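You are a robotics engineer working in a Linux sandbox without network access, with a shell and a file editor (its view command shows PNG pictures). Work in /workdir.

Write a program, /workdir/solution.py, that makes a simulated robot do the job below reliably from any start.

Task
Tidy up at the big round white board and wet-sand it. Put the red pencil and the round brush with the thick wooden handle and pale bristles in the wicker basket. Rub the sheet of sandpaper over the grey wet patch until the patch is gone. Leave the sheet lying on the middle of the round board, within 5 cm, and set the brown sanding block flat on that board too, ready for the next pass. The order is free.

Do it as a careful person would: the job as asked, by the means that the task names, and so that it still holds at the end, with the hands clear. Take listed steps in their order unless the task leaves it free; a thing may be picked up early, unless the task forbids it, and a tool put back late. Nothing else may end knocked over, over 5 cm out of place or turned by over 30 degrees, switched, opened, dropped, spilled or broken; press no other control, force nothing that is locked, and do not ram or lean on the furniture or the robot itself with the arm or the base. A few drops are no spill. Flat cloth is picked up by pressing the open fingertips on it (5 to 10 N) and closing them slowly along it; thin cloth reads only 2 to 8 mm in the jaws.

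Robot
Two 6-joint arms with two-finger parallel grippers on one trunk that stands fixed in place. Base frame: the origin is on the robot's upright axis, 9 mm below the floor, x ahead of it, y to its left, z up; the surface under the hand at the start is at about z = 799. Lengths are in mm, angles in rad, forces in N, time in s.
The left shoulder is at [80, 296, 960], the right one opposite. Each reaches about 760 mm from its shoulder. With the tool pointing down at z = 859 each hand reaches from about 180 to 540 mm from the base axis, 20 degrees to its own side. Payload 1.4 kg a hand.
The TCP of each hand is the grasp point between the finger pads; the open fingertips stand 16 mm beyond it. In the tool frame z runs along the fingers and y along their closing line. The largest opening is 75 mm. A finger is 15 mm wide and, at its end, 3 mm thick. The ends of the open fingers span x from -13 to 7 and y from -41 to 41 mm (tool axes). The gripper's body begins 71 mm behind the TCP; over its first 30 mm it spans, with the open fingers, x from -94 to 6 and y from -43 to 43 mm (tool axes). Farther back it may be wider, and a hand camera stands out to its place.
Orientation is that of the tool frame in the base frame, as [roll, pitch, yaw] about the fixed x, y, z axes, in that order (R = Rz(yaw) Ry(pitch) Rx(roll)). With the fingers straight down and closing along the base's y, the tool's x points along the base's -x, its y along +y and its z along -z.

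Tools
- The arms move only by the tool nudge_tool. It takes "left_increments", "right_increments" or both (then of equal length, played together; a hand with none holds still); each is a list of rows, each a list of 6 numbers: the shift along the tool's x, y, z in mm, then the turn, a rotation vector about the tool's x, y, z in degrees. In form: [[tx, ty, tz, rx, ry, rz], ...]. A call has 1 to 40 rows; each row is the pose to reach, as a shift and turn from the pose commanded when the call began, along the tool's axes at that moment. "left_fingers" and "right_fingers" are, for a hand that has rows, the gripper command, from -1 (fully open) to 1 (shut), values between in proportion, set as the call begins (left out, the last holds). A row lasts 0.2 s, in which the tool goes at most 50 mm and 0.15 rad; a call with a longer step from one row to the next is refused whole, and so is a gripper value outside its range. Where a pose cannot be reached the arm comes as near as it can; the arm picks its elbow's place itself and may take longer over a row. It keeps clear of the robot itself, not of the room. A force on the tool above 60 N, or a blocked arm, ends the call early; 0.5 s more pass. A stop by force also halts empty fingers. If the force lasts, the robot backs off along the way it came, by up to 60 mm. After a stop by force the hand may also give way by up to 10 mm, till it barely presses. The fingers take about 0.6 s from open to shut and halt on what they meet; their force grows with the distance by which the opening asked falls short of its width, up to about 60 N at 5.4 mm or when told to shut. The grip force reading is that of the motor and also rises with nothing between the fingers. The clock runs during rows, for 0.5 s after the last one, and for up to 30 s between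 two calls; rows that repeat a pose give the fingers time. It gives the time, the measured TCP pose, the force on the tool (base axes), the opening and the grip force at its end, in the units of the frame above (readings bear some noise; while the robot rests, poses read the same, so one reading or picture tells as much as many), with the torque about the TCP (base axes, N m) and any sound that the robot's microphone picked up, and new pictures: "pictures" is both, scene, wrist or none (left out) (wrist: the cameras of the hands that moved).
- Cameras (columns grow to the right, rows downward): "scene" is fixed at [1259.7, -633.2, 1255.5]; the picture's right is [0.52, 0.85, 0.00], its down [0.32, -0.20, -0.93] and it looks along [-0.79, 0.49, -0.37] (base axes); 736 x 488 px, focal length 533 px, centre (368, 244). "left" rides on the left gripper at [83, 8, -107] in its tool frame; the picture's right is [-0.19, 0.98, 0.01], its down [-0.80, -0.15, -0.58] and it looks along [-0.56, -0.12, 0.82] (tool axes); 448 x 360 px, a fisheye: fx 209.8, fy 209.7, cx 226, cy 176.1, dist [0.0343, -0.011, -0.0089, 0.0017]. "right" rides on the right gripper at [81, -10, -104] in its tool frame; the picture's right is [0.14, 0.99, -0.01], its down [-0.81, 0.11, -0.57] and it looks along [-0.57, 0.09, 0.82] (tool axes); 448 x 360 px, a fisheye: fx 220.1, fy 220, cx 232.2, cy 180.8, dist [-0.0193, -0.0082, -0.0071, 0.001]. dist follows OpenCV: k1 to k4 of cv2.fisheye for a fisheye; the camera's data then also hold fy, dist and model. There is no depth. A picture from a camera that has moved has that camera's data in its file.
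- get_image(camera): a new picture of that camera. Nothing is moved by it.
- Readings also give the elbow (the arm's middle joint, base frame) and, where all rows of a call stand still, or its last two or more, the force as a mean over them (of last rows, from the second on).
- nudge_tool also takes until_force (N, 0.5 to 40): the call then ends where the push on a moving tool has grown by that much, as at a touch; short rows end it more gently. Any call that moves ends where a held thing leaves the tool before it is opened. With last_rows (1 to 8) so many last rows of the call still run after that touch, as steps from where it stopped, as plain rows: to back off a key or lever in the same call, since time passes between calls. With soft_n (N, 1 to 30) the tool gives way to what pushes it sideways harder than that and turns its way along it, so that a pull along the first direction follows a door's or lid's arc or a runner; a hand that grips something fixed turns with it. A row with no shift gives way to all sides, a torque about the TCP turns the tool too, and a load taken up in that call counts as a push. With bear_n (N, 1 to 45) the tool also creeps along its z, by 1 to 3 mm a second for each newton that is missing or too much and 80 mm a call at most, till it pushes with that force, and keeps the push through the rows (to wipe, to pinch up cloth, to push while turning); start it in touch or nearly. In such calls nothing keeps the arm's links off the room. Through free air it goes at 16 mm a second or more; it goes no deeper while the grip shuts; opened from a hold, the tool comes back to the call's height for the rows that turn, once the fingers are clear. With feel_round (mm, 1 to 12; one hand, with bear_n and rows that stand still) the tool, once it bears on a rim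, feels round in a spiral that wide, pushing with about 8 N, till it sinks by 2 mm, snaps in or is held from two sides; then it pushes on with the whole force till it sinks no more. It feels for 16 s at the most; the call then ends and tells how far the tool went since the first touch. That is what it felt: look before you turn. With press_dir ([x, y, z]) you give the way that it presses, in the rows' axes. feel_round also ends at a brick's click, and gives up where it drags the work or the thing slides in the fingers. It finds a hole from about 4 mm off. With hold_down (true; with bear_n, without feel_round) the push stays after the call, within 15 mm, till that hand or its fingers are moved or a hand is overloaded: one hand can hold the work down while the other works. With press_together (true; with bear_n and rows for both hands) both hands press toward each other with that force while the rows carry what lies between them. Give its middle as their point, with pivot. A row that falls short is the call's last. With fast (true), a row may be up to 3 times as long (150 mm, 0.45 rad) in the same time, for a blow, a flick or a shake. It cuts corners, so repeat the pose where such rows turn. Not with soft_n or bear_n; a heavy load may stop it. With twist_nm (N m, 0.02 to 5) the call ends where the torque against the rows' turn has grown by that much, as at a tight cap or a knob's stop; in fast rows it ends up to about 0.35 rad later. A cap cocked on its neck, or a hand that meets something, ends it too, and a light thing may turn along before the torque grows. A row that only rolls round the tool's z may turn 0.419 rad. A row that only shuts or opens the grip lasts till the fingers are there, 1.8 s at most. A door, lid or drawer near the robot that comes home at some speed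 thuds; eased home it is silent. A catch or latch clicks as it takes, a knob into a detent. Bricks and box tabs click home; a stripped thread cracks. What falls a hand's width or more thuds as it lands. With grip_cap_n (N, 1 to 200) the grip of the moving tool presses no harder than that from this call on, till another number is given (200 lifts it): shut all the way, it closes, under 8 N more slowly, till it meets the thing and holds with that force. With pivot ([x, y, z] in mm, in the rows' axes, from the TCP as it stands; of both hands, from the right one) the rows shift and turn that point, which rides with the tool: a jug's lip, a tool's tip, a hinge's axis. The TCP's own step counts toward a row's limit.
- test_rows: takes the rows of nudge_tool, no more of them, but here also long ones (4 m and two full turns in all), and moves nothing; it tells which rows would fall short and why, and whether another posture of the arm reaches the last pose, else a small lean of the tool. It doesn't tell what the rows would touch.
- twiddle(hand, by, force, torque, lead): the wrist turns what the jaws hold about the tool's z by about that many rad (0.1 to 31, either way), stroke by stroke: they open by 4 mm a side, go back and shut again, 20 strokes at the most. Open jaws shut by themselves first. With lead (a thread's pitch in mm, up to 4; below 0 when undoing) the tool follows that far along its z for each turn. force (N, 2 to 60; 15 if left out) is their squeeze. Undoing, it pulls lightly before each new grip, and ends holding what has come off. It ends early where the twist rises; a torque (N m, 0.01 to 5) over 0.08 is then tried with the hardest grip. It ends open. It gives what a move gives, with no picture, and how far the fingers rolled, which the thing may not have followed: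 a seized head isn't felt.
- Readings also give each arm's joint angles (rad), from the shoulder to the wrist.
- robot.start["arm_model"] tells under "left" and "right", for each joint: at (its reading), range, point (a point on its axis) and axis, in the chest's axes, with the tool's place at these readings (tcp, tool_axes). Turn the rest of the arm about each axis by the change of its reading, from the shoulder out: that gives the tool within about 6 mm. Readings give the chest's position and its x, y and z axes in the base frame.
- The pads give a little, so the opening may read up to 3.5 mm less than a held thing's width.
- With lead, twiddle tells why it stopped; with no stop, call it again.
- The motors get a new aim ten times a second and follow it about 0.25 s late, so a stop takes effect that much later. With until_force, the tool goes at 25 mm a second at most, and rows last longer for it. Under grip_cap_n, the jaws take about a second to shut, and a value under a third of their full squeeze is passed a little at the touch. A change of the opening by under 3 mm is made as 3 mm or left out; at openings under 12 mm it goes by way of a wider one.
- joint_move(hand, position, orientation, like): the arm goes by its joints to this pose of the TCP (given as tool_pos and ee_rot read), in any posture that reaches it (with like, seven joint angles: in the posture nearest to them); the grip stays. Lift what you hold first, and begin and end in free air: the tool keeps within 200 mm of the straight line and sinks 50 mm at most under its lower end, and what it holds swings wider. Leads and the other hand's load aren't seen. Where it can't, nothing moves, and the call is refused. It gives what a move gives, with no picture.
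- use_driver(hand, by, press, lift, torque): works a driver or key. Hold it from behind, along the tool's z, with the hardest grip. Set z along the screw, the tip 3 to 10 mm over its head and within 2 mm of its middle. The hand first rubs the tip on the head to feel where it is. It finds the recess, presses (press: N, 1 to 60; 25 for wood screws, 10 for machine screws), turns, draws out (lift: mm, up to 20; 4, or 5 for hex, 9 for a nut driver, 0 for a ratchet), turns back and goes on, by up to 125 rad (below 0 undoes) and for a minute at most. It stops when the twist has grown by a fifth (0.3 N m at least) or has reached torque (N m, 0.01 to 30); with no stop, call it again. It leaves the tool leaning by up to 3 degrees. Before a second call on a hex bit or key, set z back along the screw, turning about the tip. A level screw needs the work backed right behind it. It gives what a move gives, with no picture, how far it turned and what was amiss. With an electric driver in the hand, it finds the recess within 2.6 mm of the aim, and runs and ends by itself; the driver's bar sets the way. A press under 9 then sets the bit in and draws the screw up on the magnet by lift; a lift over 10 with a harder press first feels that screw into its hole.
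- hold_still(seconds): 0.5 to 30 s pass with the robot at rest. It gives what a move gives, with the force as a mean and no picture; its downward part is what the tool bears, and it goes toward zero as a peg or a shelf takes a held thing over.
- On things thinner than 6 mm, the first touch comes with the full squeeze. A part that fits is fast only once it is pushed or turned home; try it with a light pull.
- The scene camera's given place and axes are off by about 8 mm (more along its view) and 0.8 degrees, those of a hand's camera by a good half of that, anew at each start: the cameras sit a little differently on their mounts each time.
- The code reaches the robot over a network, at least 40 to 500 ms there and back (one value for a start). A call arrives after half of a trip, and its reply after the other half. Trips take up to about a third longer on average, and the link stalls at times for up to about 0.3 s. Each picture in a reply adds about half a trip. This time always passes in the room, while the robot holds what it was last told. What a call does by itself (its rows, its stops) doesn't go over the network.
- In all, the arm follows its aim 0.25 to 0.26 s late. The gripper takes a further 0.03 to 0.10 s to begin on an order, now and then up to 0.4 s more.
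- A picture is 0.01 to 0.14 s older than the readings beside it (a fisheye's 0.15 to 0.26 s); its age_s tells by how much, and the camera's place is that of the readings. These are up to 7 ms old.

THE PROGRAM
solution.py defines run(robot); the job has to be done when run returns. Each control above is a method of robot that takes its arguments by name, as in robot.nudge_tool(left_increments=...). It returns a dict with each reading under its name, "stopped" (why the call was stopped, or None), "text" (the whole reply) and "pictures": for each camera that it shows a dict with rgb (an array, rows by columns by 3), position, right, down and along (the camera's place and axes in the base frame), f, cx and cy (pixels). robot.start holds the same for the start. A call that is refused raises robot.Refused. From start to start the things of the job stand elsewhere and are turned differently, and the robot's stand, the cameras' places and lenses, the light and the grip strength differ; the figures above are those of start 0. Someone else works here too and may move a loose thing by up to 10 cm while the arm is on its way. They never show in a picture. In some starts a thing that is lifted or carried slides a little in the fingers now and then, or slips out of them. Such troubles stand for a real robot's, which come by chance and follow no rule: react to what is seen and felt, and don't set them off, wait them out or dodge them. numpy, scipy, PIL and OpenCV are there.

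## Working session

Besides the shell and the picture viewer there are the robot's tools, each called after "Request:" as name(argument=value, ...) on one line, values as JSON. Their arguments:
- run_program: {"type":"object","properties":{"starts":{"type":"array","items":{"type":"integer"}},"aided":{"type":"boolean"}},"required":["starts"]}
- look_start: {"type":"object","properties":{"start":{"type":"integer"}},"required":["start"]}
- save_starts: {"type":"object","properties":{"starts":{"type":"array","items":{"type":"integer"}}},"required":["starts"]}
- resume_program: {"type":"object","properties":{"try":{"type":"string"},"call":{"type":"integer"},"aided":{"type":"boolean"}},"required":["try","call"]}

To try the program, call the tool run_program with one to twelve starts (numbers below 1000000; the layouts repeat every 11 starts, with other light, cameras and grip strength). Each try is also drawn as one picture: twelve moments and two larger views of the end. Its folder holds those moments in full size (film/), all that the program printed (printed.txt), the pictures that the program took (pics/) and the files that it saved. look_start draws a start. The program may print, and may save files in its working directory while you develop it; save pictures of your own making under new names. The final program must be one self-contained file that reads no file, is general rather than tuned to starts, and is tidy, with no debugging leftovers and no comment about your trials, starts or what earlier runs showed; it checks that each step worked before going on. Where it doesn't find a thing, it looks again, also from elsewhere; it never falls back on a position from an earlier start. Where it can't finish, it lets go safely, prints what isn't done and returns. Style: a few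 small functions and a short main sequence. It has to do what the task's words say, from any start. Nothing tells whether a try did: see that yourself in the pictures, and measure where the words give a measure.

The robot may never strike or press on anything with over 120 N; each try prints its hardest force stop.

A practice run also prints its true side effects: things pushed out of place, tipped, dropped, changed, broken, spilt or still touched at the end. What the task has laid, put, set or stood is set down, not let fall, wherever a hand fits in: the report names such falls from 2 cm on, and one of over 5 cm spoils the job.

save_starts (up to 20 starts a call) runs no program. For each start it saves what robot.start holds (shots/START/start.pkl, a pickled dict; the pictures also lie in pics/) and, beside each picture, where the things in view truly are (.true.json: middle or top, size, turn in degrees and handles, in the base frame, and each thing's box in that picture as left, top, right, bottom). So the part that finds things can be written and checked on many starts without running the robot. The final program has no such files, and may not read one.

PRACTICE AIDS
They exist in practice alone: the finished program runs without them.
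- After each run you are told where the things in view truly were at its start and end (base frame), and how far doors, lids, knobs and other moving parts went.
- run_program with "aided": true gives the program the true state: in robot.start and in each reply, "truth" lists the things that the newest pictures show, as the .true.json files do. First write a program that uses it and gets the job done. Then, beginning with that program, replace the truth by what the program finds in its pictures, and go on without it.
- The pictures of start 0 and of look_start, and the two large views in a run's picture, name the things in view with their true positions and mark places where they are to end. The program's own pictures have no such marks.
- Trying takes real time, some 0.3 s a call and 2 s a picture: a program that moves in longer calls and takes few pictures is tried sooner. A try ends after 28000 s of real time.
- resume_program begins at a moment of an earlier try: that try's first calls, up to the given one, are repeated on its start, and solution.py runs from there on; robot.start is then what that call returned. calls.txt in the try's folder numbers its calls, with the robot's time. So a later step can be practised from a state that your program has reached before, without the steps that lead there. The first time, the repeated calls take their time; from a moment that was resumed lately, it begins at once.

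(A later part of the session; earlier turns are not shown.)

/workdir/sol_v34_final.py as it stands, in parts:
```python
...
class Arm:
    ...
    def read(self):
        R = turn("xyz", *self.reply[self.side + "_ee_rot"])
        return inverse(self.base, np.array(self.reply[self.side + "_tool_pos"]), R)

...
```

```bash
cd /workdir && sed -n 820,1190p solution.py
```

```text
        bearing = -np.sign(arm.base[1]) * np.radians(inward)
        arm.follow([aloft(arm, bearing, out, np.radians(pitch))], gap=75)
        yield arm.snap()


def survey(bench):
    """Look over the table, calibrate both arms on the board and take stock of the things."""
    views = {}
    for arm, other in ((bench.left, bench.right), (bench.right, bench.left)):
        park(other)
        rise(arm)
        views[arm] = list(sweep(arm, bench.surveys))
        error = lens_error(views[arm])
        arm.lens_shift = arm.lens_shift + error
        for view in views[arm]:
            view.shift_lens(error)
    bench.surveys += 1
    bench.board = find_board(views[bench.right])
    for arm in bench.arms:
        arm.offset = arm.usual_offset = fit_rim(views[arm], bench.board, np.zeros(6),
                                                (0.04, 10, 0.1), (30, 20, 12, 8, 5))[0]
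        for view in views[arm]:
            view.white = arm.white = board_white(view, bench.board, arm.white)
    bench.first.setdefault("board", bench.board)
    take_stock(bench, views[bench.right] + views[bench.left])
    check_patch(bench, views[bench.right], margin=12)


def take_stock(bench, views):
    """Find all things anew and see which chores are done. A thing counts as in the basket unless
    it shows better outside; once seen in there, it may be hidden by now."""
    bench.spots = {}
    bench.note("basket", search(bench, views, "basket", bench.board, 700))
    for name in ("sheet", "cup", *ITEMS):
        bench.note(name, search(bench, views, name, bench.middle(), 520))
    for name in STOWED:
        inside = max(fit_in_basket(bench, views, name), SURE_FIT * (name in bench.done))
        bench.tick(name, inside > (bench.spots[name].fit if name in bench.spots else 0))
        if name in bench.done:
            bench.note(name, None)
    bench.note("bottle", find_bottle(bench, views))
    check_board(bench)


def fit_in_basket(bench, views, name):
    spot = "basket" in bench.spots and search(bench, views, name, bench.spots["basket"].p, 70)
    return spot.fit if spot else 0.0


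def check_board(bench):
    sheet, block = bench.spots.get("sheet"), bench.spots.get("block")
    bench.tick("sheet", sheet and apart(sheet.p, bench.board) < 25)
    bench.tick("block", block and block_room(bench, block.p, block.yaw) > -5)


def check_patch(bench, views, margin):
    """Note what is left of the patch. It counts as gone only if it was seen before."""
    patch = find_patch(bench, views, margin)
    if patch and patch.radius > 12 and not bench.wet_zone:
        bench.wet_zone = Disc(patch.p - bench.board, patch.radius)
    bench.note("patch", bench.wet_zone and patch)
    bench.tick("patch", bench.wet_zone and not patch)


def look(bench, arm, board_may_slide=False):
    """A new picture, placed by the board's rim."""
    view = arm.snap()
    if board_may_slide:
        arm.offset, bench.board = fit_rim([view], bench.board, arm.usual_offset,
                                          (0.01, 3, [15, 15, 0.01]), (40, 24, 12, 6, 4))
    else:
        arm.offset, _ = fit_rim([view], bench.board, arm.usual_offset, (0.01, 3, 0.1), (12, 6, 4))
    view.white = arm.white = board_white(view, bench.board, arm.white)
    return view


def refind(bench, view, name):
    """Find the thing again near where it was. Tells how far it is from there."""
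    before = bench.spot(name)
    bench.note(name, search(bench, [view], name, before.p, 140, before.yaw))
    return apart(before.p, bench.spot(name).p)


def look_down_on(bench, arm, p):
    """A picture of this place on the board from two hands' widths above it."""
    bearing = arm.bearing(p)
    out = np.clip(apart(p, arm.base) - 100, 200, 430)
    over = np.r_[(arm.base + heading(bearing) * out)[:2], bench.board[2] + 150]
    travel(bench, arm, over, downward(bearing, 0.25))
    return look(bench, arm, board_may_slide=True)


# ---------------------------------------------------------------- carrying

def holding(arm):
    narrowest, widest = ITEMS[arm.load.name].jaws
    return narrowest < arm.opening() < widest


def home_in(bench, arm, name):
    """Come down over the thing, looking and planning anew, till it lies where the hand aims."""
    grasp, near = plan_grasp(bench, arm, name), False
    for _ in range(8):
        cost, p, R, _, way, item, _ = grasp
        if not np.isfinite(cost):
            raise Trouble(f"no way to grasp the {name}")
        if near:
            arm.follow([arm.joints(p + way * (item.height - item.tips + 22), R)], 15, item.gap)
        else:
            travel(bench, arm, p + way * 70 - R[:, 2] * 60, R, gap=ITEMS[name].gap)
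        view = look(bench, arm)
        refind(bench, view, name)
        bench.note("cup", search(bench, [view], "cup", p, 150) or bench.spots.get("cup"))
        grasp = plan_grasp(bench, arm, name, like=R)
        along, across, _ = abs((grasp.p - p) @ R)
        turned = Rotation.from_matrix(R.T @ grasp.R).magnitude()
        same_hold = grasp.item == item and np.isfinite(grasp.cost)
        if near and same_hold and along < 45 and across < 12 and turned < 0.2:
            return grasp
        near = along < 60 and across < 30 and turned < 0.4
    raise Trouble(f"could not line up with the {name}")


def draw_out(bench, arm, name, hold):
    """Set the fingertips on the thing's back and draw it along."""
    arm.settle(hold.p + hold.way * 22, hold.R, 3)
    if arm.sink(hold.p - hold.way * 15, hold.R, hold.way, give=3) > 35:
        raise Trouble(f"the fingers did not get on the {name}")
    drag(arm, [arm.pose()[0] + hold.draw], 3.0, hold.R)
    arm.follow([arm.joints(arm.pose()[0] + hold.way * 60, hold.R)], pace=12)
    p, yaw, _ = bench.spot(name)
    bench.note(name, Spot(p + hold.draw, yaw))


def pick(bench, arm, name, grasp):
    """Grip the thing and lift it a little. If it slides in the fingers, set it back."""
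    _, p, R, _, way, item, _ = grasp
    lower_tip = abs(R[2, 1]) * (item.gap - np.mean(item.jaws)) / 2
    above = item.height - item.tips + lower_tip + 12
    arm.settle(p + way * above, R, (item.gap - item.width) / 6)
    below = 0 if item.tips else 20
    if arm.sink(p - way * below, R, way) - below > 23 - item.tips + lower_tip:
        raise Trouble(f"the fingers did not get down beside the {name}")
    if lower_tip > 2:  # leaning fingers get deeper once they are nearly shut
        arm.grip(item.width + 3)
        arm.sink(p - way * below, R, way)
    arm.grip(0)
    (here, attitude), width = arm.pose(), arm.opening()
    arm.load = Load(name, grasp, (bench.spots.pop(name).p - here) @ attitude * [1, 0, 1])
    if holding(arm):
        arm.follow([arm.joints(p + way * 45, R)], pace=12)
        if arm.opening() > 0.8 * width:
            return
    if holding(arm):
        arm.sink(here, R, way)
    let_go(arm)
    raise Trouble(f"the fingers got no firm hold on the {name}")


def fetch(bench, arm, name):
    """Pick the thing up, after drawing it into the open if need be."""
    for _ in range(3):
        grasp = home_in(bench, arm, name)
        if grasp.draw is None:
            return pick(bench, arm, name, grasp)
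        draw_out(bench, arm, name, grasp)
    raise Trouble(f"the {name} still lies cramped")


def deliver(bench, arm):
    """Carry the load over its place, look whether that is still the place, and set it down."""
    name, grasp, centre = arm.load
    guide, height = ("basket", 105) if name in STOWED else ("sheet", 50)
    for _ in range(4):
        cost, p, R = plan_release(bench, arm, name, grasp.pitch, centre)
        if not np.isfinite(cost):
            break
        travel(bench, arm, p + UP * height, R, pace=25)
        if guide not in bench.spots or refind(bench, look(bench, arm), guide) < 20:
            return set_down(arm, p, R, height)
    raise Trouble(f"no place to set the {name} down")


def set_down(arm, p, R, height):
    """Lower the load from this height over p till it rests, and let go. Tells where it lies."""
    arm.follow([arm.joints(p + UP * lift, R) for lift in (height, 45, 25)], pace=12)
    if arm.sink(p - UP * 35, R, give=7) > 75:
        raise Trouble(f"the {arm.load.name} did not get down")
    if not holding(arm):
        raise Trouble(f"the {arm.load.name} slipped out of the fingers")
    spot = Spot(p + R @ arm.load.centre, np.arctan2(-R[0, 1], R[1, 1]))
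    let_go(arm)
    return spot


def let_go(arm):
    arm.follow([arm.pushing(arm.read(), -UP)], pace=10)
    arm.grip(arm.opening() + 16)
    arm.load = None
    p, R = forward(arm.base, arm.command + arm.offset)
    arm.follow([arm.joints(p + UP * 40, R)], pace=10)
    rise(arm, p[2] + 120)


def clear_hands(bench):
    """Put back what is still held, and lift both hands."""
    for arm in bench.arms:
        if arm.load and holding(arm):
            grasp = arm.load.grasp
            travel(bench, arm, grasp.p + UP * 50, grasp.R, pace=25)
            set_down(arm, grasp.p, grasp.R, 50)
        arm.load = None
        rise(arm)


def carry(bench, name):
    """Bring a thing to its place with the handier arm, and see that it lies there."""
    arm, other = sorted(bench.arms, key=lambda arm: plan_grasp(bench, arm, name).cost
                        + 3 * (arm is bench.left))
    park(other)
    fetch(bench, arm, name)
    spot, view = deliver(bench, arm), look(bench, arm)
    if name in STOWED:
        refind(bench, view, "basket")
        bench.tick(name, fit_in_basket(bench, [view], name) > 0)
    else:
        bench.note(name, spot)
        refind(bench, view, name)
        check_board(bench)


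# ---------------------------------------------------------------- sanding

LEAN = 0.22  # of the fingers, so that one edge of their tips bites on the sheet
FRICTION = 0.7  # of the sheet on the board
MOST_RUBS = 4  # more might wear through the paint


def press_on_sheet(bench, arm):
    """Set the shut fingertips on the middle of the sheet."""
    height = 130
    for _ in range(6):
        p = bench.spot("sheet").p
        R = forward(arm.base, arm.joints(p, downward(arm.bearing(p), LEAN), 0.15) + arm.offset)[1]
        if height < 0:
            arm.settle(p + UP * 32, R, 5)
            if arm.sink(p - UP * 10, R) > 45:
                break
            return
        travel(bench, arm, p + UP * height, R, gap=0)
        if refind(bench, look(bench, arm), "sheet") < 20:
            height -= 80
    raise Trouble("the fingers did not get on the sheet")


def drag(arm, corners, press, R=None):
    """Slide the pressed fingertips along these corners, making up for the joints' give."""
    def pressing(p, way):
        q = arm.joints(p, downward(arm.bearing(p), LEAN), 0.12) if R is None else arm.joints(p, R)
        outward = max(way @ heading(arm.bearing(p)), 0)  # that way the hand tends to ride up
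        return arm.pushing(q, (press + outward) * (FRICTION * way - UP))

    at, path = arm.pose()[0], []
    for corner in corners:
        to = np.r_[corner[:2], at[2]]
        way = (to - at) / max(apart(to, at), 1)
        path += [pressing(p, way) for p in np.linspace(at, to, int(apart(to, at) / 15) + 2)]
        at = to
    arm.follow(path + [pressing(at, 0 * UP)], pace=18)


def slide_sheet(bench, arm, legs):
    """Drag the sheet along these legs, each a list of corners, and look after each. Fingers that
    have slid on the sheet are set on it anew and press more; if the board comes along, less."""
    board, centred, firm = bench.board, False, 3.5
    for corners in legs:
        if not centred:
            rise(arm, bench.board[2] + 70)
            press_on_sheet(bench, arm)
            firm = min(firm + 0.5, 5)
        press = np.interp(apart(bench.board, bench.first["board"]), [10, 28], [firm, 2.5])
        drag(arm, corners + bench.board - board, press)
        view, yaw = look(bench, arm, board_may_slide=True), bench.spot("sheet").yaw
        under_fingers = np.r_[view.p[:2], bench.board[2]]
        sheet = search(bench, [view], "sheet", under_fingers, 140, yaw)
        centred = sheet and apart(sheet.p, under_fingers) < 20
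        bench.note("sheet", sheet or Spot(under_fingers, yaw))
    rise(arm, bench.board[2] + 70)


def straight(start, end):
    """Short legs from start to end."""
    return list(np.linspace(start, end, int(apart(start, end) / 55) + 2)[1:, None])


def strokes(patch, board, bearing):
    """Legs of close back-and-forth strokes over the patch, short of the board's rim. They run
    across the arm's bearing, the way in which the soft arm presses most evenly."""
    radius, corners = max(patch.radius + 14, 26), []
    for i, out in enumerate(np.arange(3 - radius, radius, 4)):
        half = np.sqrt(radius ** 2 - out ** 2) * (-1) ** i
        corners += [[out, -half, 0], [out, half, 0]]
    corners = patch.p - board + corners @ turn("Z", -bearing)
    corners /= np.maximum(apart(corners, 0) / (BOARD_RADIUS - 30), 1)[:, None]
    return np.split(board + corners, range(6, len(corners), 6))


def work_sheet(bench, name):
    """Rub the sheet over what is left of the patch, if that is the chore, and leave it on the
    board's middle; again and again till the chore is seen to be done."""
    arm = bench.right
    park(bench.left)
    for _ in range(3):
        at, legs = bench.spot("sheet").p, []
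        if name == "patch" and "patch" in bench.spots:
            patch, bench.rubs = bench.spots["patch"], bench.rubs + 1
            if bench.rubs > MOST_RUBS:
                raise Trouble("the patch does not come off")
            legs = straight(at, patch.p) + strokes(patch, bench.board, arm.bearing(patch.p))
            at = patch.p
        slide_sheet(bench, arm, legs + straight(at, bench.board))
        toward_patch = bench.wet_zone.p / 2 if bench.wet_zone else 0
        view = look_down_on(bench, arm, bench.board + toward_patch)
        refind(bench, view, "sheet")
        check_board(bench)
        check_patch(bench, [view], margin=75)
        if name in bench.done or name not in bench.spots:
            return


# ---------------------------------------------------------------- the job

CHORES = {
    "pencil": (carry, "put the pencil in the basket"),
    "brush": (carry, "put the round brush in the basket"),
    "patch": (work_sheet, "sand the wet patch away"),
    "sheet": (work_sheet, "leave the sheet on the middle of the board"),
    "block": (carry, "set the sanding block on the board"),
}


def do_chores(bench, tries):
    """Do the open chores that are still worth a try. Tells whether there were any."""
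    before = sum(tries.values())
    for name, (chore, wording) in CHORES.items():
        if name not in bench.done and tries[name] < 5:
            tries[name] += 1
            chore(bench, name)
            if name not in bench.done:
                raise Trouble(f"not seen to be done: {wording}")
    return sum(tries.values()) > before


def run(robot):
    bench, tries = Bench(robot), dict.fromkeys(CHORES, 0)
    for _ in range(16):
        try:
            clear_hands(bench)
            survey(bench)
            if not do_chores(bench, tries):
                break
        except Trouble as trouble:
            print("Looking again:", trouble)
    else:
        with suppress(Trouble):
            clear_hands(bench)
    for name, (_, wording) in CHORES.items():
        print("Done:" if name in bench.done else "NOT done:", wording)
```

```bash
cd /workdir && python3 - <<'E'
import re,ast
s=open('solution.py').read()
s2=re.sub(r'\n{4,}','\n\n\n',s)
print(len(s)-len(s2))
open('solution.py','w').write(s2)
t=ast.parse(s2)
names=set()
for n in ast.walk(t):
    if isinstance(n,(ast.FunctionDef,ast.ClassDef)): names.add(n.name)
    if isinstance(n,ast.Name) and isinstance(n.ctx,ast.Store): names.add(n.id)
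    if isinstance(n,ast.arg): names.add(n.arg)
    if isinstance(n,ast.Attribute) and isinstance(n.ctx,ast.Store): names.add(n.attr)
for n in sorted(names):
    if len(re.findall(r'\b'+n+r'\b',s2))<2: print('unused',n)
E
cp solution.py sol_v34_final.py; cat build.sh; grep -n "open(\|pickle\|truth\|print(" solution.py
```

```text
1
#!/bin/bash
# build.sh [dev|aided|final]
cd /workdir; cat src/[a-e]_*.py > solution.py
[ "$1" = aided ] && cat src/y_aided.py >> solution.py
[ "$1" != final ] && cat src/z_dev.py >> solution.py
python3 -m py_compile solution.py; wc -l solution.py
582:def footprint(name):
655:    outline = goal[..., None, :] + footprint("block")[:, :3] @ turn("Z", -yaw)
714:        if clearance(bench, there, turn("Z", yaw), footprint(name), but=name) > 3:
1181:            print("Looking again:", trouble)
1186:        print("Done:" if name in bench.done else "NOT done:", wording)
```

Request:
run_program(starts=[3001,3002,3003,3004,3005,3006,3007,3008,3009,3010,3011])

```text
start 3001: the program ran to its end; ended at 318 s after 195 calls; force stops 0; side effects: none; picture: runs/043_start3001/film.png
truly, at the start (base frame, mm): pencil middle [553.0, -103.0, 822.0], turned -176.0 degrees; wicker basket middle [414.0, 211.0, 839.0], turned 95.0 degrees; round wax brush middle [612.0, 98.0, 812.0], turned 79.0 degrees; 220-grit sandpaper middle [458.0, -290.0, 819.0], its own corners [[526.0, -350.0, 819.0], [503.0, -212.0, 819.0], [389.0, -231.0, 819.0], [413.0, -369.0, 819.0]], 100% lying open; round board middle [566.0, -245.0, 806.0], turned 96.0 degrees; sanding block middle [359.0, 1.0, 808.0], turned -160.0 degrees; wood primer tin lid middle [471.0, 431.0, 894.0], turned 54.0 degrees; wood primer tin middle [471.0, 431.0, 843.0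], turned 54.0 degrees; wax tin middle [407.0, 459.0, 926.0], turned 88.0 degrees; spray bottle middle [685.0, 245.0, 870.0], turned 96.0 degrees; spray head middle [695.0, 246.0, 956.0], turned 96.0 degrees; top coat tin middle [381.0, 492.0, 843.0], turned 76.0 degrees; teal paint jar lid middle [531.0, 526.0, 850.0], turned 139.0 degrees; spray trigger middle [720.0, 248.0, 937.0], turned to -0.0 degrees (shut 0.0, open 18.0); dryer heat switch middle [501.0, -525.0, 813.0], slid to 14.0 (shut 0.0, open 14.0); dryer speed switch middle [556.0, -545.0, 824.0], slid to 0.0 (shut 0.0, open 14.0)
truly, at the end (base frame, mm): pencil middle [403.0, 203.0, 823.0], turned -46.0 degrees; wicker basket middle [408.0, 216.0, 839.0], turned 94.0 degrees; round wax brush middle [405.0, 200.0, 838.0], turned -173.0 degrees; 220-grit sandpaper middle [550.0, -234.0, 819.0], its own corners [[616.0, -295.0, 819.0], [598.0, -157.0, 819.0], [484.0, -172.0, 819.0], [502.0, -311.0, 819.0]], 100% lying open; round board middle [566.0, -245.0, 806.0], turned 96.0 degrees; sanding block middle [527.0, -392.0, 833.0], turned 165.0 degrees; wax tin lid middle [407.0, 459.0, 958.0], turned 88.0 degrees; wax tin middle [407.0, 459.0, 926.0], turned 88.0 degrees; top coat tin lid middle [381.0, 492.0, 894.0], turned 76.0 degrees; wood primer tin lid middle [471.0, 431.0, 894.0], turned 54.0 degrees; top coat tin middle [381.0, 492.0, 843.0], turned 76.0 degrees; wood primer tin middle [471.0, 431.0, 843.0], turned 54.0 degrees; dark wax jar lid middle [432.0, 592.0, 861.0], turned -76.0 degrees; dark wax jar middle [432.0, 592.0, 829.0], turned -76.0 degrees; teal paint jar lid middle [531.0, 526.0, 850.0], turned 139.0 degrees; white paint jar lid middle [547.0, 721.0, 881.0], turned 121.0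 degrees
truly, parts that move: spray trigger turns from 0 (shut) to 18 (open) degrees: -0 at the start, -0 to -0 on the way, -0 at the end; dryer heat switch slides from 0 (shut) to 14 (open) mm: 14 at the start, 14 to 14 on the way, 14 at the end; dryer speed switch slides from 0 (shut) to 14 (open) mm: 0 at the start, 0 to 0 on the way, 0 at the end
Done: put the pencil in the basket
Done: put the round brush in the basket
Done: sand the wet patch away
Done: leave the sheet on the middle of the board
Done: set the sanding block on the board

start 3002: the program ran to its end; ended at 363 s after 204 calls; force stops 0; side effects: none; picture: runs/043_start3002/film.png
truly, at the start (base frame, mm): pencil middle [445.0, -217.0, 810.0], turned 4.0 degrees; wicker basket middle [382.0, 117.0, 826.0], turned 6.0 degrees; round wax brush middle [532.0, -43.0, 799.0], turned 78.0 degrees; 220-grit sandpaper middle [318.0, -390.0, 806.0], its own corners [[374.0, -462.0, 806.0], [377.0, -322.0, 806.0], [262.0, -319.0, 806.0], [259.0, -459.0, 806.0]], 100% lying open; round board middle [433.0, -367.0, 793.0], turned 84.0 degrees; sanding block middle [297.0, -97.0, 796.0], turned 168.0 degrees; wood primer tin lid middle [471.0, 315.0, 881.0], turned 42.0 degrees; wax tin middle [414.0, 354.0, 913.0], turned 76.0 degrees; wood primer tin middle [471.0, 315.0, 830.0], turned 42.0 degrees; wax tin lid middle [414.0, 354.0, 945.0], turned 76.0 degrees; top coat tin lid middle [395.0, 392.0, 881.0], turned 64.0 degrees; top coat tin middle [395.0, 392.0, 830.0], turned 64.0 degrees; teal paint jar lid middle [549.0, 364.0, 837.0], turned 61.0 degrees; teal paint jar middle [549.0, 364.0, 811.0], turned 61.0 degrees; dark wax jar lid middle [442.0, 483.0,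 852.0], turned -109.0 degrees; spray bottle middle [646.0, 90.0, 857.0], turned 84.0 degrees
truly, at the end (base frame, mm): pencil middle [364.0, 124.0, 807.0], turned 155.0 degrees; wicker basket middle [378.0, 125.0, 826.0], turned 5.0 degrees; round wax brush middle [372.0, 123.0, 820.0], turned 45.0 degrees; 220-grit sandpaper middle [423.0, -360.0, 806.0], its own corners [[493.0, -417.0, 806.0], [466.0, -280.0, 806.0], [353.0, -303.0, 806.0], [380.0, -440.0, 806.0]], 100% lying open; round board middle [433.0, -367.0, 793.0], turned 84.0 degrees; sanding block middle [395.0, -518.0, 821.0], turned 164.0 degrees; wax tin lid middle [414.0, 354.0, 945.0], turned 76.0 degrees; top coat tin lid middle [395.0, 392.0, 881.0], turned 64.0 degrees; wax tin middle [414.0, 354.0, 913.0], turned 76.0 degrees; top coat tin middle [395.0, 392.0, 830.0], turned 64.0 degrees; dark wax jar lid middle [442.0, 483.0, 852.0], turned -109.0 degrees; wood primer tin lid middle [471.0, 315.0, 881.0], turned 42.0 degrees; dark wax jar middle [442.0, 483.0, 819.0], turned -109.0 degrees; wood primer tin middle [471.0, 315.0, 830.0], turned 42.0 degrees; teal paint jar lid middle [549.0, 364.0, 837.0], turned 61.0 degrees; white paint jar lid middle [618.0, 651.0, 868.0], turned 81.0 degrees
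truly, parts that move: dryer heat switch slides from 0 (shut) to 14 (open) mm: 14 at the start, 14 to 14 on the way, 14 at the end; dryer speed switch slides from 0 (shut) to 14 (open) mm: 0 at the start, 0 to 0 on the way, 0 at the end; spray trigger turns from 0 (shut) to 18 (open) degrees: -0 at the start, -0 to -0 on the way, -0 at the end
Looking again: stopped in row 8 (right hand): the held thing left the tool; the commanded pose is now the measured one
Done: put the pencil in the basket
Done: put the round brush in the basket
Done: sand the wet patch away
Done: leave the sheet on the middle of the board
Done: set the sanding block on the board

start 3003: the program ran to its end; ended at 319 s after 175 calls; force stops 0; side effects: none; picture: runs/043_start3003/film.png
truly, at the start (base frame, mm): pencil middle [544.0, -111.0, 828.0], turned 9.0 degrees; wicker basket middle [392.0, 159.0, 845.0], turned 98.0 degrees; round wax brush middle [556.0, 47.0, 818.0], turned -92.0 degrees; 220-grit sandpaper middle [426.0, -341.0, 825.0], its own corners [[494.0, -402.0, 824.0], [472.0, -263.0, 824.0], [358.0, -281.0, 824.0], [380.0, -420.0, 824.0]], 100% lying open; round board middle [535.0, -298.0, 811.0], turned 95.0 degrees; sanding block middle [352.0, -46.0, 814.0], turned -160.0 degrees; wood primer tin lid middle [449.0, 380.0, 899.0], turned 53.0 degrees; wood primer tin middle [449.0, 380.0, 848.0], turned 53.0 degrees; wax tin middle [385.0, 408.0, 931.0], turned 87.0 degrees; wax tin lid middle [385.0, 408.0, 964.0], turned 87.0 degrees; top coat tin middle [360.0, 442.0, 848.0], turned 75.0 degrees; spray bottle middle [661.0, 190.0, 875.0], turned 95.0 degrees; teal paint jar lid middle [518.0, 478.0, 855.0], turned 108.0 degrees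; dryer heat switch middle [466.0, -576.0, 819.0], slid to 14.0 (shut 0.0, open 14.0); spray head middle [670.0, 191.0, 962.0], turned 95.0 degrees; teal paint jar middle [518.0, 478.0, 829.0], turned 108.0 degrees
truly, at the end (base frame, mm): pencil middle [382.0, 142.0, 823.0], turned 127.0 degrees; wicker basket middle [379.0, 152.0, 845.0], turned 99.0 degrees; round wax brush middle [383.0, 143.0, 838.0], turned -167.0 degrees; 220-grit sandpaper middle [531.0, -292.0, 824.0], its own corners [[604.0, -346.0, 824.0], [569.0, -210.0, 824.0], [458.0, -239.0, 824.0], [493.0, -375.0, 824.0]], 100% lying open; round board middle [535.0, -298.0, 811.0], turned 95.0 degrees; sanding block middle [535.0, -448.0, 839.0], turned 179.0 degrees; wax tin lid middle [385.0, 408.0, 964.0], turned 87.0 degrees; wax tin middle [385.0, 408.0, 931.0], turned 87.0 degrees; top coat tin lid middle [360.0, 442.0, 899.0], turned 75.0 degrees; dark wax jar lid middle [351.0, 544.0, 874.0], turned -104.0 degrees; top coat tin middle [360.0, 442.0, 848.0], turned 75.0 degrees; wood primer tin lid middle [449.0, 380.0, 899.0], turned 53.0 degrees; dark wax jar middle [351.0, 544.0, 839.0], turned -104.0 degrees; wood primer tin middle [449.0, 380.0, 848.0], turned 53.0 degrees; teal paint jar lid middle [518.0, 478.0, 855.0], turned 108.0 degrees; teal paint jar middle [518.0, 478.0, 829.0], turned 108.0 degrees
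truly, parts that move: dryer heat switch slides from 0 (shut) to 14 (open) mm: 14 at the start, 14 to 14 on the way, 14 at the end; spray trigger turns from 0 (shut) to 18 (open) degrees: -0 at the start, -0 to -0 on the way, -0 at the end; dryer speed switch slides from 0 (shut) to 14 (open) mm: 0 at the start, 0 to 0 on the way, 0 at the end
Done: put the pencil in the basket
Done: put the round brush in the basket
Done: sand the wet patch away
Done: leave the sheet on the middle of the board
Done: set the sanding block on the board

start 3004: the program ran to its end; ended at 291 s after 185 calls; force stops 0; side effects: none; picture: runs/043_start3004/film.png
truly, at the start (base frame, mm): pencil middle [495.0, -595.0, 822.0], turned -2.0 degrees; wicker basket middle [423.0, -253.0, 839.0], turned 89.0 degrees; round wax brush middle [523.0, -451.0, 812.0], turned 164.0 degrees; 220-grit sandpaper middle [361.0, -761.0, 819.0], its own corners [[416.0, -832.0, 819.0], [421.0, -693.0, 819.0], [306.0, -689.0, 819.0], [301.0, -829.0, 819.0]], 100% lying open; round board middle [476.0, -738.0, 806.0], turned 84.0 degrees; sanding block middle [336.0, -444.0, 808.0], turned -179.0 degrees; cotton rag middle [466.0, 418.0, 794.0], its own corners [[579.0, 295.0, 794.0], [588.0, 520.0, 796.0], [367.0, 532.0, 794.0], [358.0, 307.0, 794.0]], 100% lying open; dark wax jar lid middle [483.0, 124.0, 861.0], turned -125.0 degrees; dark wax jar middle [483.0, 124.0, 829.0], turned -125.0 degrees; white paint jar lid middle [643.0, 221.0, 881.0], turned 55.0 degrees; white paint jar middle [643.0, 221.0, 839.0], turned 55.0 degrees; top coat tin lid middle [442.0, 22.0, 893.0], turned 64.0 degrees; top coat tin middle [442.0, 22.0, 843.0], turned 64.0 degrees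; rinse pot middle [672.0, 424.0, 847.0], turned 84.0 degrees; wax tin middle [460.0, -16.0, 925.0], turned 76.0 degrees; wax tin lid middle [460.0, -16.0, 958.0], turned 76.0 degrees
truly, at the end (base frame, mm): pencil middle [411.0, -264.0, 817.0], turned 36.0 degrees; wicker basket middle [417.0, -256.0, 839.0], turned 89.0 degrees; round wax brush middle [416.0, -243.0, 832.0], turned -153.0 degrees; 220-grit sandpaper middle [464.0, -727.0, 819.0], its own corners [[539.0, -778.0, 819.0], [500.0, -644.0, 819.0], [389.0, -676.0, 819.0], [428.0, -810.0, 819.0]], 100% lying open; round board middle [476.0, -738.0, 806.0], turned 84.0 degrees; sanding block middle [314.0, -745.0, 833.0], turned 91.0 degrees; wax tin lid middle [460.0, -16.0, 958.0], turned 76.0 degrees; wax tin middle [460.0, -16.0, 925.0], turned 76.0 degrees; top coat tin lid middle [442.0, 22.0, 893.0], turned 64.0 degrees; wood primer tin lid middle [518.0, -56.0, 893.0], turned 42.0 degrees; top coat tin middle [442.0, 22.0, 843.0], turned 64.0 degrees; wood primer tin middle [518.0, -56.0, 843.0], turned 42.0 degrees; cotton rag middle [466.0, 418.0, 794.0], its own corners [[579.0, 295.0, 794.0], [588.0, 520.0, 796.0], [367.0, 532.0, 794.0], [358.0, 307.0, 794.0]], 100% lying open; dark wax jar lid middle [483.0, 124.0, 861.0], turned -125.0 degrees; dark wax jar middle [483.0, 124.0, 829.0], turned -125.0 degrees; teal paint jar lid middle [595.0, 21.0, 850.0], turned 83.0 degrees
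truly, parts that move: spray trigger turns from 0 (shut) to 18 (open) degrees: -0 at the start, -0 to -0 on the way, -0 at the end; dryer heat switch slides from 0 (shut) to 14 (open) mm: 14 at the start, 14 to 14 on the way, 14 at the end; dryer speed switch slides from 0 (shut) to 14 (open) mm: 0 at the start, 0 to 0 on the way, 0 at the end
Done: put the pencil in the basket
Done: put the round brush in the basket
Done: sand the wet patch away
Done: leave the sheet on the middle of the board
Done: set the sanding block on the board

start 3005: the program ran to its end; ended at 318 s after 179 calls; force stops 0; side effects: none; picture: runs/043_start3005/film.png
truly, at the start (base frame, mm): pencil middle [537.0, -139.0, 824.0], turned -161.0 degrees; wicker basket middle [406.0, 170.0, 841.0], turned 103.0 degrees; round wax brush middle [604.0, 22.0, 814.0], turned 84.0 degrees; 220-grit sandpaper middle [433.0, -354.0, 821.0], its own corners [[500.0, -416.0, 820.0], [481.0, -277.0, 820.0], [367.0, -292.0, 820.0], [386.0, -431.0, 820.0]], 100% lying open; round board middle [543.0, -313.0, 807.0], turned 94.0 degrees; sanding block middle [366.0, -49.0, 810.0], turned 177.0 degrees; wood primer tin lid middle [473.0, 367.0, 895.0], turned 52.0 degrees; wood primer tin middle [473.0, 367.0, 844.0], turned 52.0 degrees; wax tin middle [410.0, 397.0, 927.0], turned 86.0 degrees; wax tin lid middle [410.0, 397.0, 960.0], turned 86.0 degrees; top coat tin middle [386.0, 431.0, 844.0], turned 74.0 degrees; teal paint jar lid middle [540.0, 461.0, 851.0], turned 130.0 degrees; spray bottle middle [681.0, 173.0, 871.0], turned 94.0 degrees; dryer heat switch middle [468.0, -589.0, 815.0], slid to 14.0 (shut 0.0, open 14.0); spray head middle [690.0, 173.0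, 958.0], turned 94.0 degrees; spray trigger middle [715.0, 175.0, 939.0], turned to -0.0 degrees (shut 0.0, open 18.0)
truly, at the end (base frame, mm): pencil middle [397.0, 182.0, 820.0], turned 130.0 degrees; wicker basket middle [403.0, 174.0, 841.0], turned 104.0 degrees; round wax brush middle [401.0, 177.0, 834.0], turned 18.0 degrees; 220-grit sandpaper middle [530.0, -309.0, 820.0], its own corners [[560.0, -395.0, 820.0], [608.0, -263.0, 820.0], [500.0, -224.0, 820.0], [452.0, -356.0, 820.0]], 100% lying open; round board middle [543.0, -313.0, 807.0], turned 94.0 degrees; sanding block middle [504.0, -458.0, 835.0], turned 165.0 degrees; wax tin lid middle [410.0, 397.0, 960.0], turned 86.0 degrees; wax tin middle [410.0, 397.0, 927.0], turned 86.0 degrees; top coat tin lid middle [386.0, 431.0, 895.0], turned 74.0 degrees; top coat tin middle [386.0, 431.0, 844.0], turned 74.0 degrees; wood primer tin lid middle [473.0, 367.0, 895.0], turned 52.0 degrees; dark wax jar lid middle [471.0, 534.0, 863.0], turned -96.0 degrees; wood primer tin middle [473.0, 367.0, 844.0], turned 52.0 degrees; teal paint jar lid middle [540.0, 461.0, 851.0], turned 130.0 degrees; white paint jar lid middle [565.0, 717.0, 882.0], turned 130.0 degrees
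truly, parts that move: dryer heat switch slides from 0 (shut) to 14 (open) mm: 14 at the start, 14 to 14 on the way, 14 at the end; spray trigger turns from 0 (shut) to 18 (open) degrees: -0 at the start, -0 to -0 on the way, -0 at the end; dryer speed switch slides from 0 (shut) to 14 (open) mm: 0 at the start, 0 to 0 on the way, 0 at the end
Done: put the pencil in the basket
Done: put the round brush in the basket
Done: sand the wet patch away
Done: leave the sheet on the middle of the board
Done: set the sanding block on the board

start 3006: the program ran to its end; ended at 317 s after 181 calls; force stops 0; side effects: none; picture: runs/043_start3006/film.png
truly, at the start (base frame, mm): pencil middle [463.0, -210.0, 822.0], turned -11.0 degrees; wicker basket middle [349.0, 119.0, 838.0], turned 80.0 degrees; round wax brush middle [545.0, -28.0, 811.0], turned -89.0 degrees; 220-grit sandpaper middle [341.0, -403.0, 818.0], its own corners [[402.0, -470.0, 818.0], [394.0, -330.0, 818.0], [279.0, -337.0, 818.0], [287.0, -477.0, 818.0]], 100% lying open; round board middle [453.0, -370.0, 805.0], turned 89.0 degrees; sanding block middle [269.0, -95.0, 808.0], turned -1.0 degrees; wood primer tin lid middle [433.0, 313.0, 893.0], turned 47.0 degrees; teal paint jar lid middle [500.0, 370.0, 849.0], turned 84.0 degrees; wood primer tin middle [433.0, 313.0, 842.0], turned 47.0 degrees; teal paint jar middle [500.0, 370.0, 823.0], turned 84.0 degrees; wax tin middle [372.0, 347.0, 925.0], turned 81.0 degrees; wax tin lid middle [372.0, 347.0, 958.0], turned 81.0 degrees; top coat tin middle [350.0, 383.0, 842.0], turned 69.0 degrees; dark wax jar lid middle [428.0, 496.0, 861.0], turned -97.0 degrees; spray bottle middle [626.0, 104.0, 869.0], turned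 89.0 degrees; spray head middle [635.0, 104.0, 956.0], turned 89.0 degrees
truly, at the end (base frame, mm): pencil middle [350.0, 123.0, 822.0], turned -46.0 degrees; wicker basket middle [349.0, 119.0, 838.0], turned 80.0 degrees; round wax brush middle [350.0, 120.0, 836.0], turned -122.0 degrees; 220-grit sandpaper middle [432.0, -365.0, 818.0], its own corners [[465.0, -450.0, 818.0], [509.0, -316.0, 818.0], [399.0, -281.0, 818.0], [356.0, -414.0, 818.0]], 100% lying open; round board middle [453.0, -370.0, 805.0], turned 89.0 degrees; sanding block middle [451.0, -517.0, 833.0], turned 0.0 degrees; wax tin lid middle [372.0, 347.0, 958.0], turned 81.0 degrees; top coat tin lid middle [350.0, 383.0, 893.0], turned 69.0 degrees; wax tin middle [372.0, 347.0, 925.0], turned 81.0 degrees; top coat tin middle [350.0, 383.0, 842.0], turned 69.0 degrees; wood primer tin lid middle [433.0, 313.0, 893.0], turned 47.0 degrees; dark wax jar lid middle [428.0, 496.0, 861.0], turned -97.0 degrees; dark wax jar middle [428.0, 496.0, 829.0], turned -97.0 degrees; wood primer tin middle [433.0, 313.0, 842.0], turned 47.0 degrees; teal paint jar lid middle [500.0, 370.0, 849.0], turned 84.0 degrees; teal paint jar middle [500.0, 370.0, 823.0], turned 84.0 degrees
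truly, parts that move: spray trigger turns from 0 (shut) to 18 (open) degrees: -0 at the start, -0 to -0 on the way, -0 at the end; dryer heat switch slides from 0 (shut) to 14 (open) mm: 14 at the start, 14 to 14 on the way, 14 at the end; dryer speed switch slides from 0 (shut) to 14 (open) mm: 0 at the start, 0 to 0 on the way, 0 at the end
Done: put the pencil in the basket
Done: put the round brush in the basket
Done: sand the wet patch away
Done: leave the sheet on the middle of the board
Done: set the sanding block on the board

start 3007: the program ran to its end; ended at 282 s after 174 calls; force stops 0; side effects: none; picture: runs/043_start3007/film.png
truly, at the start (base frame, mm): pencil middle [511.0, -191.0, 823.0], turned 156.0 degrees; wicker basket middle [367.0, 125.0, 840.0], turned 87.0 degrees; round wax brush middle [565.0, -26.0, 813.0], turned 79.0 degrees; 220-grit sandpaper middle [363.0, -387.0, 820.0], its own corners [[424.0, -454.0, 819.0], [417.0, -314.0, 819.0], [302.0, -320.0, 819.0], [309.0, -459.0, 819.0]], 100% lying open; round board middle [476.0, -355.0, 806.0], turned 89.0 degrees; sanding block middle [323.0, -84.0, 809.0], turned 175.0 degrees; wax tin middle [404.0, 363.0, 926.0], turned 81.0 degrees; wax tin lid middle [403.0, 363.0, 959.0], turned 81.0 degrees; top coat tin lid middle [382.0, 400.0, 894.0], turned 69.0 degrees; wood primer tin lid middle [464.0, 328.0, 894.0], turned 47.0 degrees; top coat tin middle [382.0, 400.0, 843.0], turned 69.0 degrees; wood primer tin middle [464.0, 328.0, 843.0], turned 47.0 degrees; teal paint jar lid middle [559.0, 418.0, 850.0], turned 71.0 degrees; dark wax jar lid middle [480.0, 505.0, 861.0], turned -162.0 degrees; teal paint jar middle [559.0, 418.0, 824.0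], turned 71.0 degrees; dark wax jar middle [480.0, 505.0, 830.0], turned -162.0 degrees
truly, at the end (base frame, mm): pencil middle [356.0, 120.0, 821.0], turned -67.0 degrees; wicker basket middle [360.0, 135.0, 840.0], turned 87.0 degrees; round wax brush middle [361.0, 138.0, 832.0], turned -42.0 degrees; 220-grit sandpaper middle [458.0, -349.0, 819.0], its own corners [[515.0, -419.0, 819.0], [515.0, -279.0, 819.0], [400.0, -279.0, 819.0], [400.0, -419.0, 819.0]], 100% lying open; round board middle [476.0, -355.0, 806.0], turned 89.0 degrees; sanding block middle [476.0, -506.0, 834.0], turned 180.0 degrees; wax tin lid middle [403.0, 363.0, 959.0], turned 81.0 degrees; wax tin middle [404.0, 363.0, 926.0], turned 81.0 degrees; top coat tin lid middle [382.0, 400.0, 894.0], turned 69.0 degrees; top coat tin middle [382.0, 400.0, 843.0], turned 69.0 degrees; wood primer tin lid middle [464.0, 328.0, 894.0], turned 47.0 degrees; dark wax jar lid middle [480.0, 505.0, 861.0], turned -162.0 degrees; wood primer tin middle [464.0, 328.0, 843.0], turned 47.0 degrees; dark wax jar middle [480.0, 505.0, 830.0], turned -162.0 degrees; teal paint jar lid middle [559.0, 418.0, 850.0], turned 71.0 degrees; teal paint jar middle [559.0, 418.0, 824.0], turned 71.0 degrees
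truly, parts that move: dryer heat switch slides from 0 (shut) to 14 (open) mm: 14 at the start, 14 to 14 on the way, 14 at the end; dryer speed switch slides from 0 (shut) to 14 (open) mm: 0 at the start, 0 to 0 on the way, 0 at the end; spray trigger turns from 0 (shut) to 18 (open) degrees: -0 at the start, -0 to -0 on the way, -0 at the end
Done: put the pencil in the basket
Done: put the round brush in the basket
Done: sand the wet patch away
Done: leave the sheet on the middle of the board
Done: set the sanding block on the board

start 3008: the program ran to its end; ended at 305 s after 184 calls; force stops 0; side effects: none; picture: runs/043_start3008/film.png
truly, at the start (base frame, mm): pencil middle [522.0, -239.0, 828.0], turned -146.0 degrees; wicker basket middle [427.0, 73.0, 845.0], turned 96.0 degrees; round wax brush middle [609.0, -40.0, 818.0], turned 79.0 degrees; 220-grit sandpaper middle [381.0, -415.0, 825.0], its own corners [[439.0, -484.0, 825.0], [439.0, -344.0, 825.0], [324.0, -345.0, 825.0], [324.0, -485.0, 825.0]], 100% lying open; round board middle [496.0, -388.0, 812.0], turned 86.0 degrees; sanding block middle [350.0, -110.0, 814.0], turned 166.0 degrees; top coat tin middle [435.0, 370.0, 849.0], turned 66.0 degrees; wax tin middle [455.0, 333.0, 931.0], turned 78.0 degrees; wax tin lid middle [455.0, 333.0, 964.0], turned 78.0 degrees; wood primer tin lid middle [514.0, 295.0, 899.0], turned 44.0 degrees; wood primer tin middle [514.0, 295.0, 849.0], turned 44.0 degrees; dark wax jar lid middle [495.0, 476.0, 864.0], turned -91.0 degrees; dark wax jar middle [495.0, 476.0, 834.0], turned -91.0 degrees; teal paint jar lid middle [602.0, 407.0, 856.0], turned 103.0 degrees; teal paint jar middle [602.0, 407.0, 830.0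], turned 103.0 degrees; dryer heat switch middle [385.0, -653.0, 819.0], slid to 14.0 (shut 0.0, open 14.0)
truly, at the end (base frame, mm): pencil middle [431.0, 69.0, 827.0], turned 120.0 degrees; wicker basket middle [434.0, 68.0, 845.0], turned 94.0 degrees; round wax brush middle [429.0, 87.0, 841.0], turned -18.0 degrees; 220-grit sandpaper middle [491.0, -385.0, 825.0], its own corners [[505.0, -474.0, 825.0], [576.0, -353.0, 825.0], [477.0, -295.0, 825.0], [406.0, -416.0, 825.0]], 100% lying open; round board middle [496.0, -388.0, 812.0], turned 86.0 degrees; sanding block middle [495.0, -538.0, 839.0], turned -180.0 degrees; wax tin lid middle [455.0, 333.0, 964.0], turned 78.0 degrees; top coat tin lid middle [435.0, 370.0, 899.0], turned 66.0 degrees; wax tin middle [455.0, 333.0, 931.0], turned 78.0 degrees; top coat tin middle [435.0, 370.0, 849.0], turned 66.0 degrees; dark wax jar lid middle [495.0, 476.0, 864.0], turned -91.0 degrees; wood primer tin lid middle [514.0, 295.0, 899.0], turned 44.0 degrees; dark wax jar middle [495.0, 476.0, 834.0], turned -91.0 degrees; wood primer tin middle [514.0, 295.0, 849.0], turned 44.0 degrees; teal paint jar lid middle [602.0, 407.0, 856.0], turned 103.0 degrees; teal paint jar middle [602.0, 407.0, 830.0], turned 103.0 degrees
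truly, parts that move: dryer heat switch slides from 0 (shut) to 14 (open) mm: 14 at the start, 14 to 14 on the way, 14 at the end; dryer speed switch slides from 0 (shut) to 14 (open) mm: 0 at the start, 0 to 0 on the way, 0 at the end; spray trigger turns from 0 (shut) to 18 (open) degrees: -0 at the start, -0 to -0 on the way, -0 at the end
Done: put the pencil in the basket
Done: put the round brush in the basket
Done: sand the wet patch away
Done: leave the sheet on the middle of the board
Done: set the sanding block on the board

start 3009: the program ran to its end; ended at 350 s after 179 calls; force stops 0; side effects: none; picture: runs/043_start3009/film.png
truly, at the start (base frame, mm): pencil middle [514.0, -154.0, 819.0], turned 26.0 degrees; wicker basket middle [392.0, 181.0, 835.0], turned 89.0 degrees; round wax brush middle [581.0, 44.0, 808.0], turned 103.0 degrees; 220-grit sandpaper middle [402.0, -355.0, 815.0], its own corners [[465.0, -420.0, 815.0], [453.0, -280.0, 815.0], [338.0, -290.0, 815.0], [350.0, -429.0, 815.0]], 100% lying open; round board middle [513.0, -319.0, 802.0], turned 91.0 degrees; sanding block middle [305.0, -33.0, 805.0], turned 21.0 degrees; wood primer tin lid middle [478.0, 363.0, 890.0], turned 49.0 degrees; wood primer tin middle [478.0, 363.0, 839.0], turned 49.0 degrees; wax tin middle [416.0, 396.0, 922.0], turned 83.0 degrees; wax tin lid middle [416.0, 396.0, 954.0], turned 83.0 degrees; top coat tin lid middle [394.0, 432.0, 890.0], turned 71.0 degrees; top coat tin middle [394.0, 432.0, 839.0], turned 71.0 degrees; spray bottle middle [675.0, 158.0, 866.0], turned 91.0 degrees; dryer heat switch middle [424.0, -592.0, 809.0], slid to 14.0 (shut 0.0, open 14.0); spray head middle [684.0, 158.0, 953.0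], turned 91.0 degrees; teal paint jar middle [549.0, 498.0, 820.0], turned 140.0 degrees
truly, at the end (base frame, mm): pencil middle [397.0, 183.0, 818.0], turned 137.0 degrees; wicker basket middle [394.0, 182.0, 835.0], turned 88.0 degrees; round wax brush middle [383.0, 172.0, 831.0], turned 136.0 degrees; 220-grit sandpaper middle [505.0, -316.0, 815.0], its own corners [[578.0, -371.0, 815.0], [545.0, -235.0, 815.0], [433.0, -262.0, 815.0], [466.0, -398.0, 815.0]], 100% lying open; round board middle [513.0, -319.0, 802.0], turned 91.0 degrees; sanding block middle [549.0, -465.0, 830.0], turned 15.0 degrees; wax tin lid middle [416.0, 396.0, 954.0], turned 83.0 degrees; wax tin middle [416.0, 396.0, 922.0], turned 83.0 degrees; top coat tin lid middle [394.0, 432.0, 890.0], turned 71.0 degrees; top coat tin middle [394.0, 432.0, 839.0], turned 71.0 degrees; dark wax jar lid middle [431.0, 525.0, 862.0], turned -136.0 degrees; wood primer tin lid middle [478.0, 363.0, 890.0], turned 49.0 degrees; dark wax jar middle [431.0, 525.0, 828.0], turned -136.0 degrees; wood primer tin middle [478.0, 363.0, 839.0], turned 49.0 degrees; teal paint jar lid middle [549.0, 498.0, 846.0], turned 140.0 degrees; spray head middle [684.0, 158.0, 953.0], turned 91.0 degrees
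truly, parts that move: dryer heat switch slides from 0 (shut) to 14 (open) mm: 14 at the start, 14 to 14 on the way, 14 at the end; spray trigger turns from 0 (shut) to 18 (open) degrees: -0 at the start, -0 to -0 on the way, -0 at the end; dryer speed switch slides from 0 (shut) to 14 (open) mm: 0 at the start, 0 to 0 on the way, 0 at the end
Done: put the pencil in the basket
Done: put the round brush in the basket
Done: sand the wet patch away
Done: leave the sheet on the middle of the board
Done: set the sanding block on the board

start 3010: the program ran to its end; ended at 426 s after 219 calls; force stops 0; side effects: none; picture: runs/043_start3010/film.png
truly, at the start (base frame, mm): pencil middle [504.0, -128.0, 825.0], turned 24.0 degrees; wicker basket middle [348.0, 150.0, 842.0], turned -12.0 degrees; round wax brush middle [572.0, 26.0, 815.0], turned -97.0 degrees; 220-grit sandpaper middle [387.0, -343.0, 822.0], its own corners [[452.0, -407.0, 822.0], [437.0, -268.0, 822.0], [323.0, -280.0, 822.0], [337.0, -419.0, 822.0]], 100% lying open; round board middle [499.0, -306.0, 809.0], turned 92.0 degrees; sanding block middle [329.0, -52.0, 812.0], turned -173.0 degrees; wood primer tin lid middle [450.0, 376.0, 897.0], turned 50.0 degrees; wood primer tin middle [450.0, 376.0, 846.0], turned 50.0 degrees; wax tin middle [388.0, 408.0, 929.0], turned 84.0 degrees; wax tin lid middle [388.0, 408.0, 961.0], turned 84.0 degrees; top coat tin middle [365.0, 443.0, 846.0], turned 72.0 degrees; spray bottle middle [651.0, 175.0, 873.0], turned 92.0 degrees; teal paint jar lid middle [530.0, 509.0, 853.0], turned 81.0 degrees; spray head middle [660.0, 175.0, 960.0], turned 92.0 degrees; teal paint jar middle [530.0, 509.0, 827.0], turned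 81.0 degrees; spray trigger middle [686.0, 176.0, 940.0], turned to -0.0 degrees (shut 0.0, open 18.0)
truly, at the end (base frame, mm): pencil middle [335.0, 149.0, 820.0], turned -38.0 degrees; wicker basket middle [342.0, 144.0, 842.0], turned -13.0 degrees; round wax brush middle [339.0, 146.0, 836.0], turned 3.0 degrees; 220-grit sandpaper middle [481.0, -299.0, 822.0], its own corners [[571.0, -302.0, 822.0], [466.0, -210.0, 822.0], [390.0, -297.0, 822.0], [496.0, -389.0, 822.0]], 100% lying open; round board middle [499.0, -306.0, 809.0], turned 92.0 degrees; sanding block middle [499.0, -455.0, 837.0], turned 178.0 degrees; wax tin lid middle [388.0, 408.0, 961.0], turned 84.0 degrees; wax tin middle [388.0, 408.0, 929.0], turned 84.0 degrees; top coat tin lid middle [365.0, 443.0, 897.0], turned 72.0 degrees; dark wax jar lid middle [354.0, 536.0, 864.0], turned -126.0 degrees; top coat tin middle [365.0, 443.0, 846.0], turned 72.0 degrees; wood primer tin lid middle [450.0, 376.0, 897.0], turned 50.0 degrees; dark wax jar middle [354.0, 536.0, 832.0], turned -126.0 degrees; wood primer tin middle [450.0, 376.0, 846.0], turned 50.0 degrees; teal paint jar lid middle [530.0, 509.0, 853.0], turned 81.0 degrees; teal paint jar middle [530.0, 509.0, 827.0], turned 81.0 degrees
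truly, parts that move: spray trigger turns from 0 (shut) to 18 (open) degrees: -0 at the start, -0 to -0 on the way, -0 at the end; dryer heat switch slides from 0 (shut) to 14 (open) mm: 14 at the start, 14 to 14 on the way, 14 at the end; dryer speed switch slides from 0 (shut) to 14 (open) mm: 0 at the start, 0 to 0 on the way, 0 at the end
Looking again: stopped in row 5 (right hand): the held thing left the tool; the commanded pose is now the measured one
Done: put the pencil in the basket
Done: put the round brush in the basket
Done: sand the wet patch away
Done: leave the sheet on the middle of the board
Done: set the sanding block on the board

start 3011: the program ran to its end; ended at 356 s after 185 calls; force stops 0; side effects: none; picture: runs/043_start3011/film.png
truly, at the start (base frame, mm): pencil middle [459.0, -381.0, 818.0], turned -23.0 degrees; wicker basket middle [378.0, -51.0, 835.0], turned 79.0 degrees; round wax brush middle [566.0, -248.0, 808.0], turned 89.0 degrees; 220-grit sandpaper middle [336.0, -577.0, 815.0], its own corners [[393.0, -647.0, 814.0], [394.0, -507.0, 814.0], [279.0, -507.0, 814.0], [278.0, -647.0, 814.0]], 100% lying open; round board middle [451.0, -551.0, 801.0], turned 86.0 degrees; sanding block middle [319.0, -255.0, 804.0], turned 172.0 degrees; dark wax jar lid middle [481.0, 320.0, 863.0], turned -93.0 degrees; top coat tin lid middle [395.0, 207.0, 889.0], turned 66.0 degrees; dark wax jar middle [481.0, 320.0, 828.0], turned -93.0 degrees; top coat tin middle [395.0, 207.0, 838.0], turned 66.0 degrees; wax tin middle [415.0, 170.0, 921.0], turned 78.0 degrees; wax tin lid middle [415.0, 170.0, 954.0], turned 78.0 degrees; wood primer tin lid middle [473.0, 131.0, 889.0], turned 44.0 degrees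; wood primer tin middle [473.0, 131.0, 838.0], turned 44.0 degrees; teal paint jar lid middle [548.0, 179.0, 845.0], turned 92.0 degrees; teal paint jar middle [548.0, 179.0, 819.0], turned 92.0 degrees
truly, at the end (base frame, mm): pencil middle [364.0, -49.0, 814.0], turned 5.0 degrees; wicker basket middle [375.0, -54.0, 835.0], turned 78.0 degrees; round wax brush middle [380.0, -55.0, 827.0], turned -132.0 degrees; 220-grit sandpaper middle [447.0, -549.0, 814.0], its own corners [[478.0, -634.0, 814.0], [524.0, -502.0, 814.0], [415.0, -464.0, 814.0], [370.0, -597.0, 814.0]], 100% lying open; round board middle [451.0, -551.0, 801.0], turned 86.0 degrees; sanding block middle [527.0, -421.0, 829.0], turned 150.0 degrees; wax tin lid middle [415.0, 170.0, 954.0], turned 78.0 degrees; dark wax jar lid middle [481.0, 320.0, 863.0], turned -93.0 degrees; wax tin middle [415.0, 170.0, 921.0], turned 78.0 degrees; top coat tin lid middle [395.0, 207.0, 889.0], turned 66.0 degrees; wood primer tin lid middle [473.0, 131.0, 889.0], turned 44.0 degrees; dark wax jar middle [481.0, 320.0, 828.0], turned -93.0 degrees; top coat tin middle [395.0, 207.0, 838.0], turned 66.0 degrees; wood primer tin middle [473.0, 131.0, 838.0], turned 44.0 degrees; cotton rag middle [408.0, 604.0, 790.0], its own corners [[525.0, 484.0, 790.0], [527.0, 709.0, 792.0], [306.0, 715.0, 790.0], [303.0, 490.0, 790.0]], 100% lying open; spray head middle [662.0, -90.0, 952.0], turned 86.0 degrees
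truly, parts that move: dryer heat switch slides from 0 (shut) to 14 (open) mm: 14 at the start, 14 to 14 on the way, 14 at the end; dryer speed switch slides from 0 (shut) to 14 (open) mm: 0 at the start, 0 to 0 on the way, 0 at the end; spray trigger turns from 0 (shut) to 18 (open) degrees: -0 at the start, -0 to -0 on the way, -0 at the end
Done: put the pencil in the basket
Done: put the round brush in the basket
Done: sand the wet patch away
Done: leave the sheet on the middle of the board
Done: set the sanding block on the board
```

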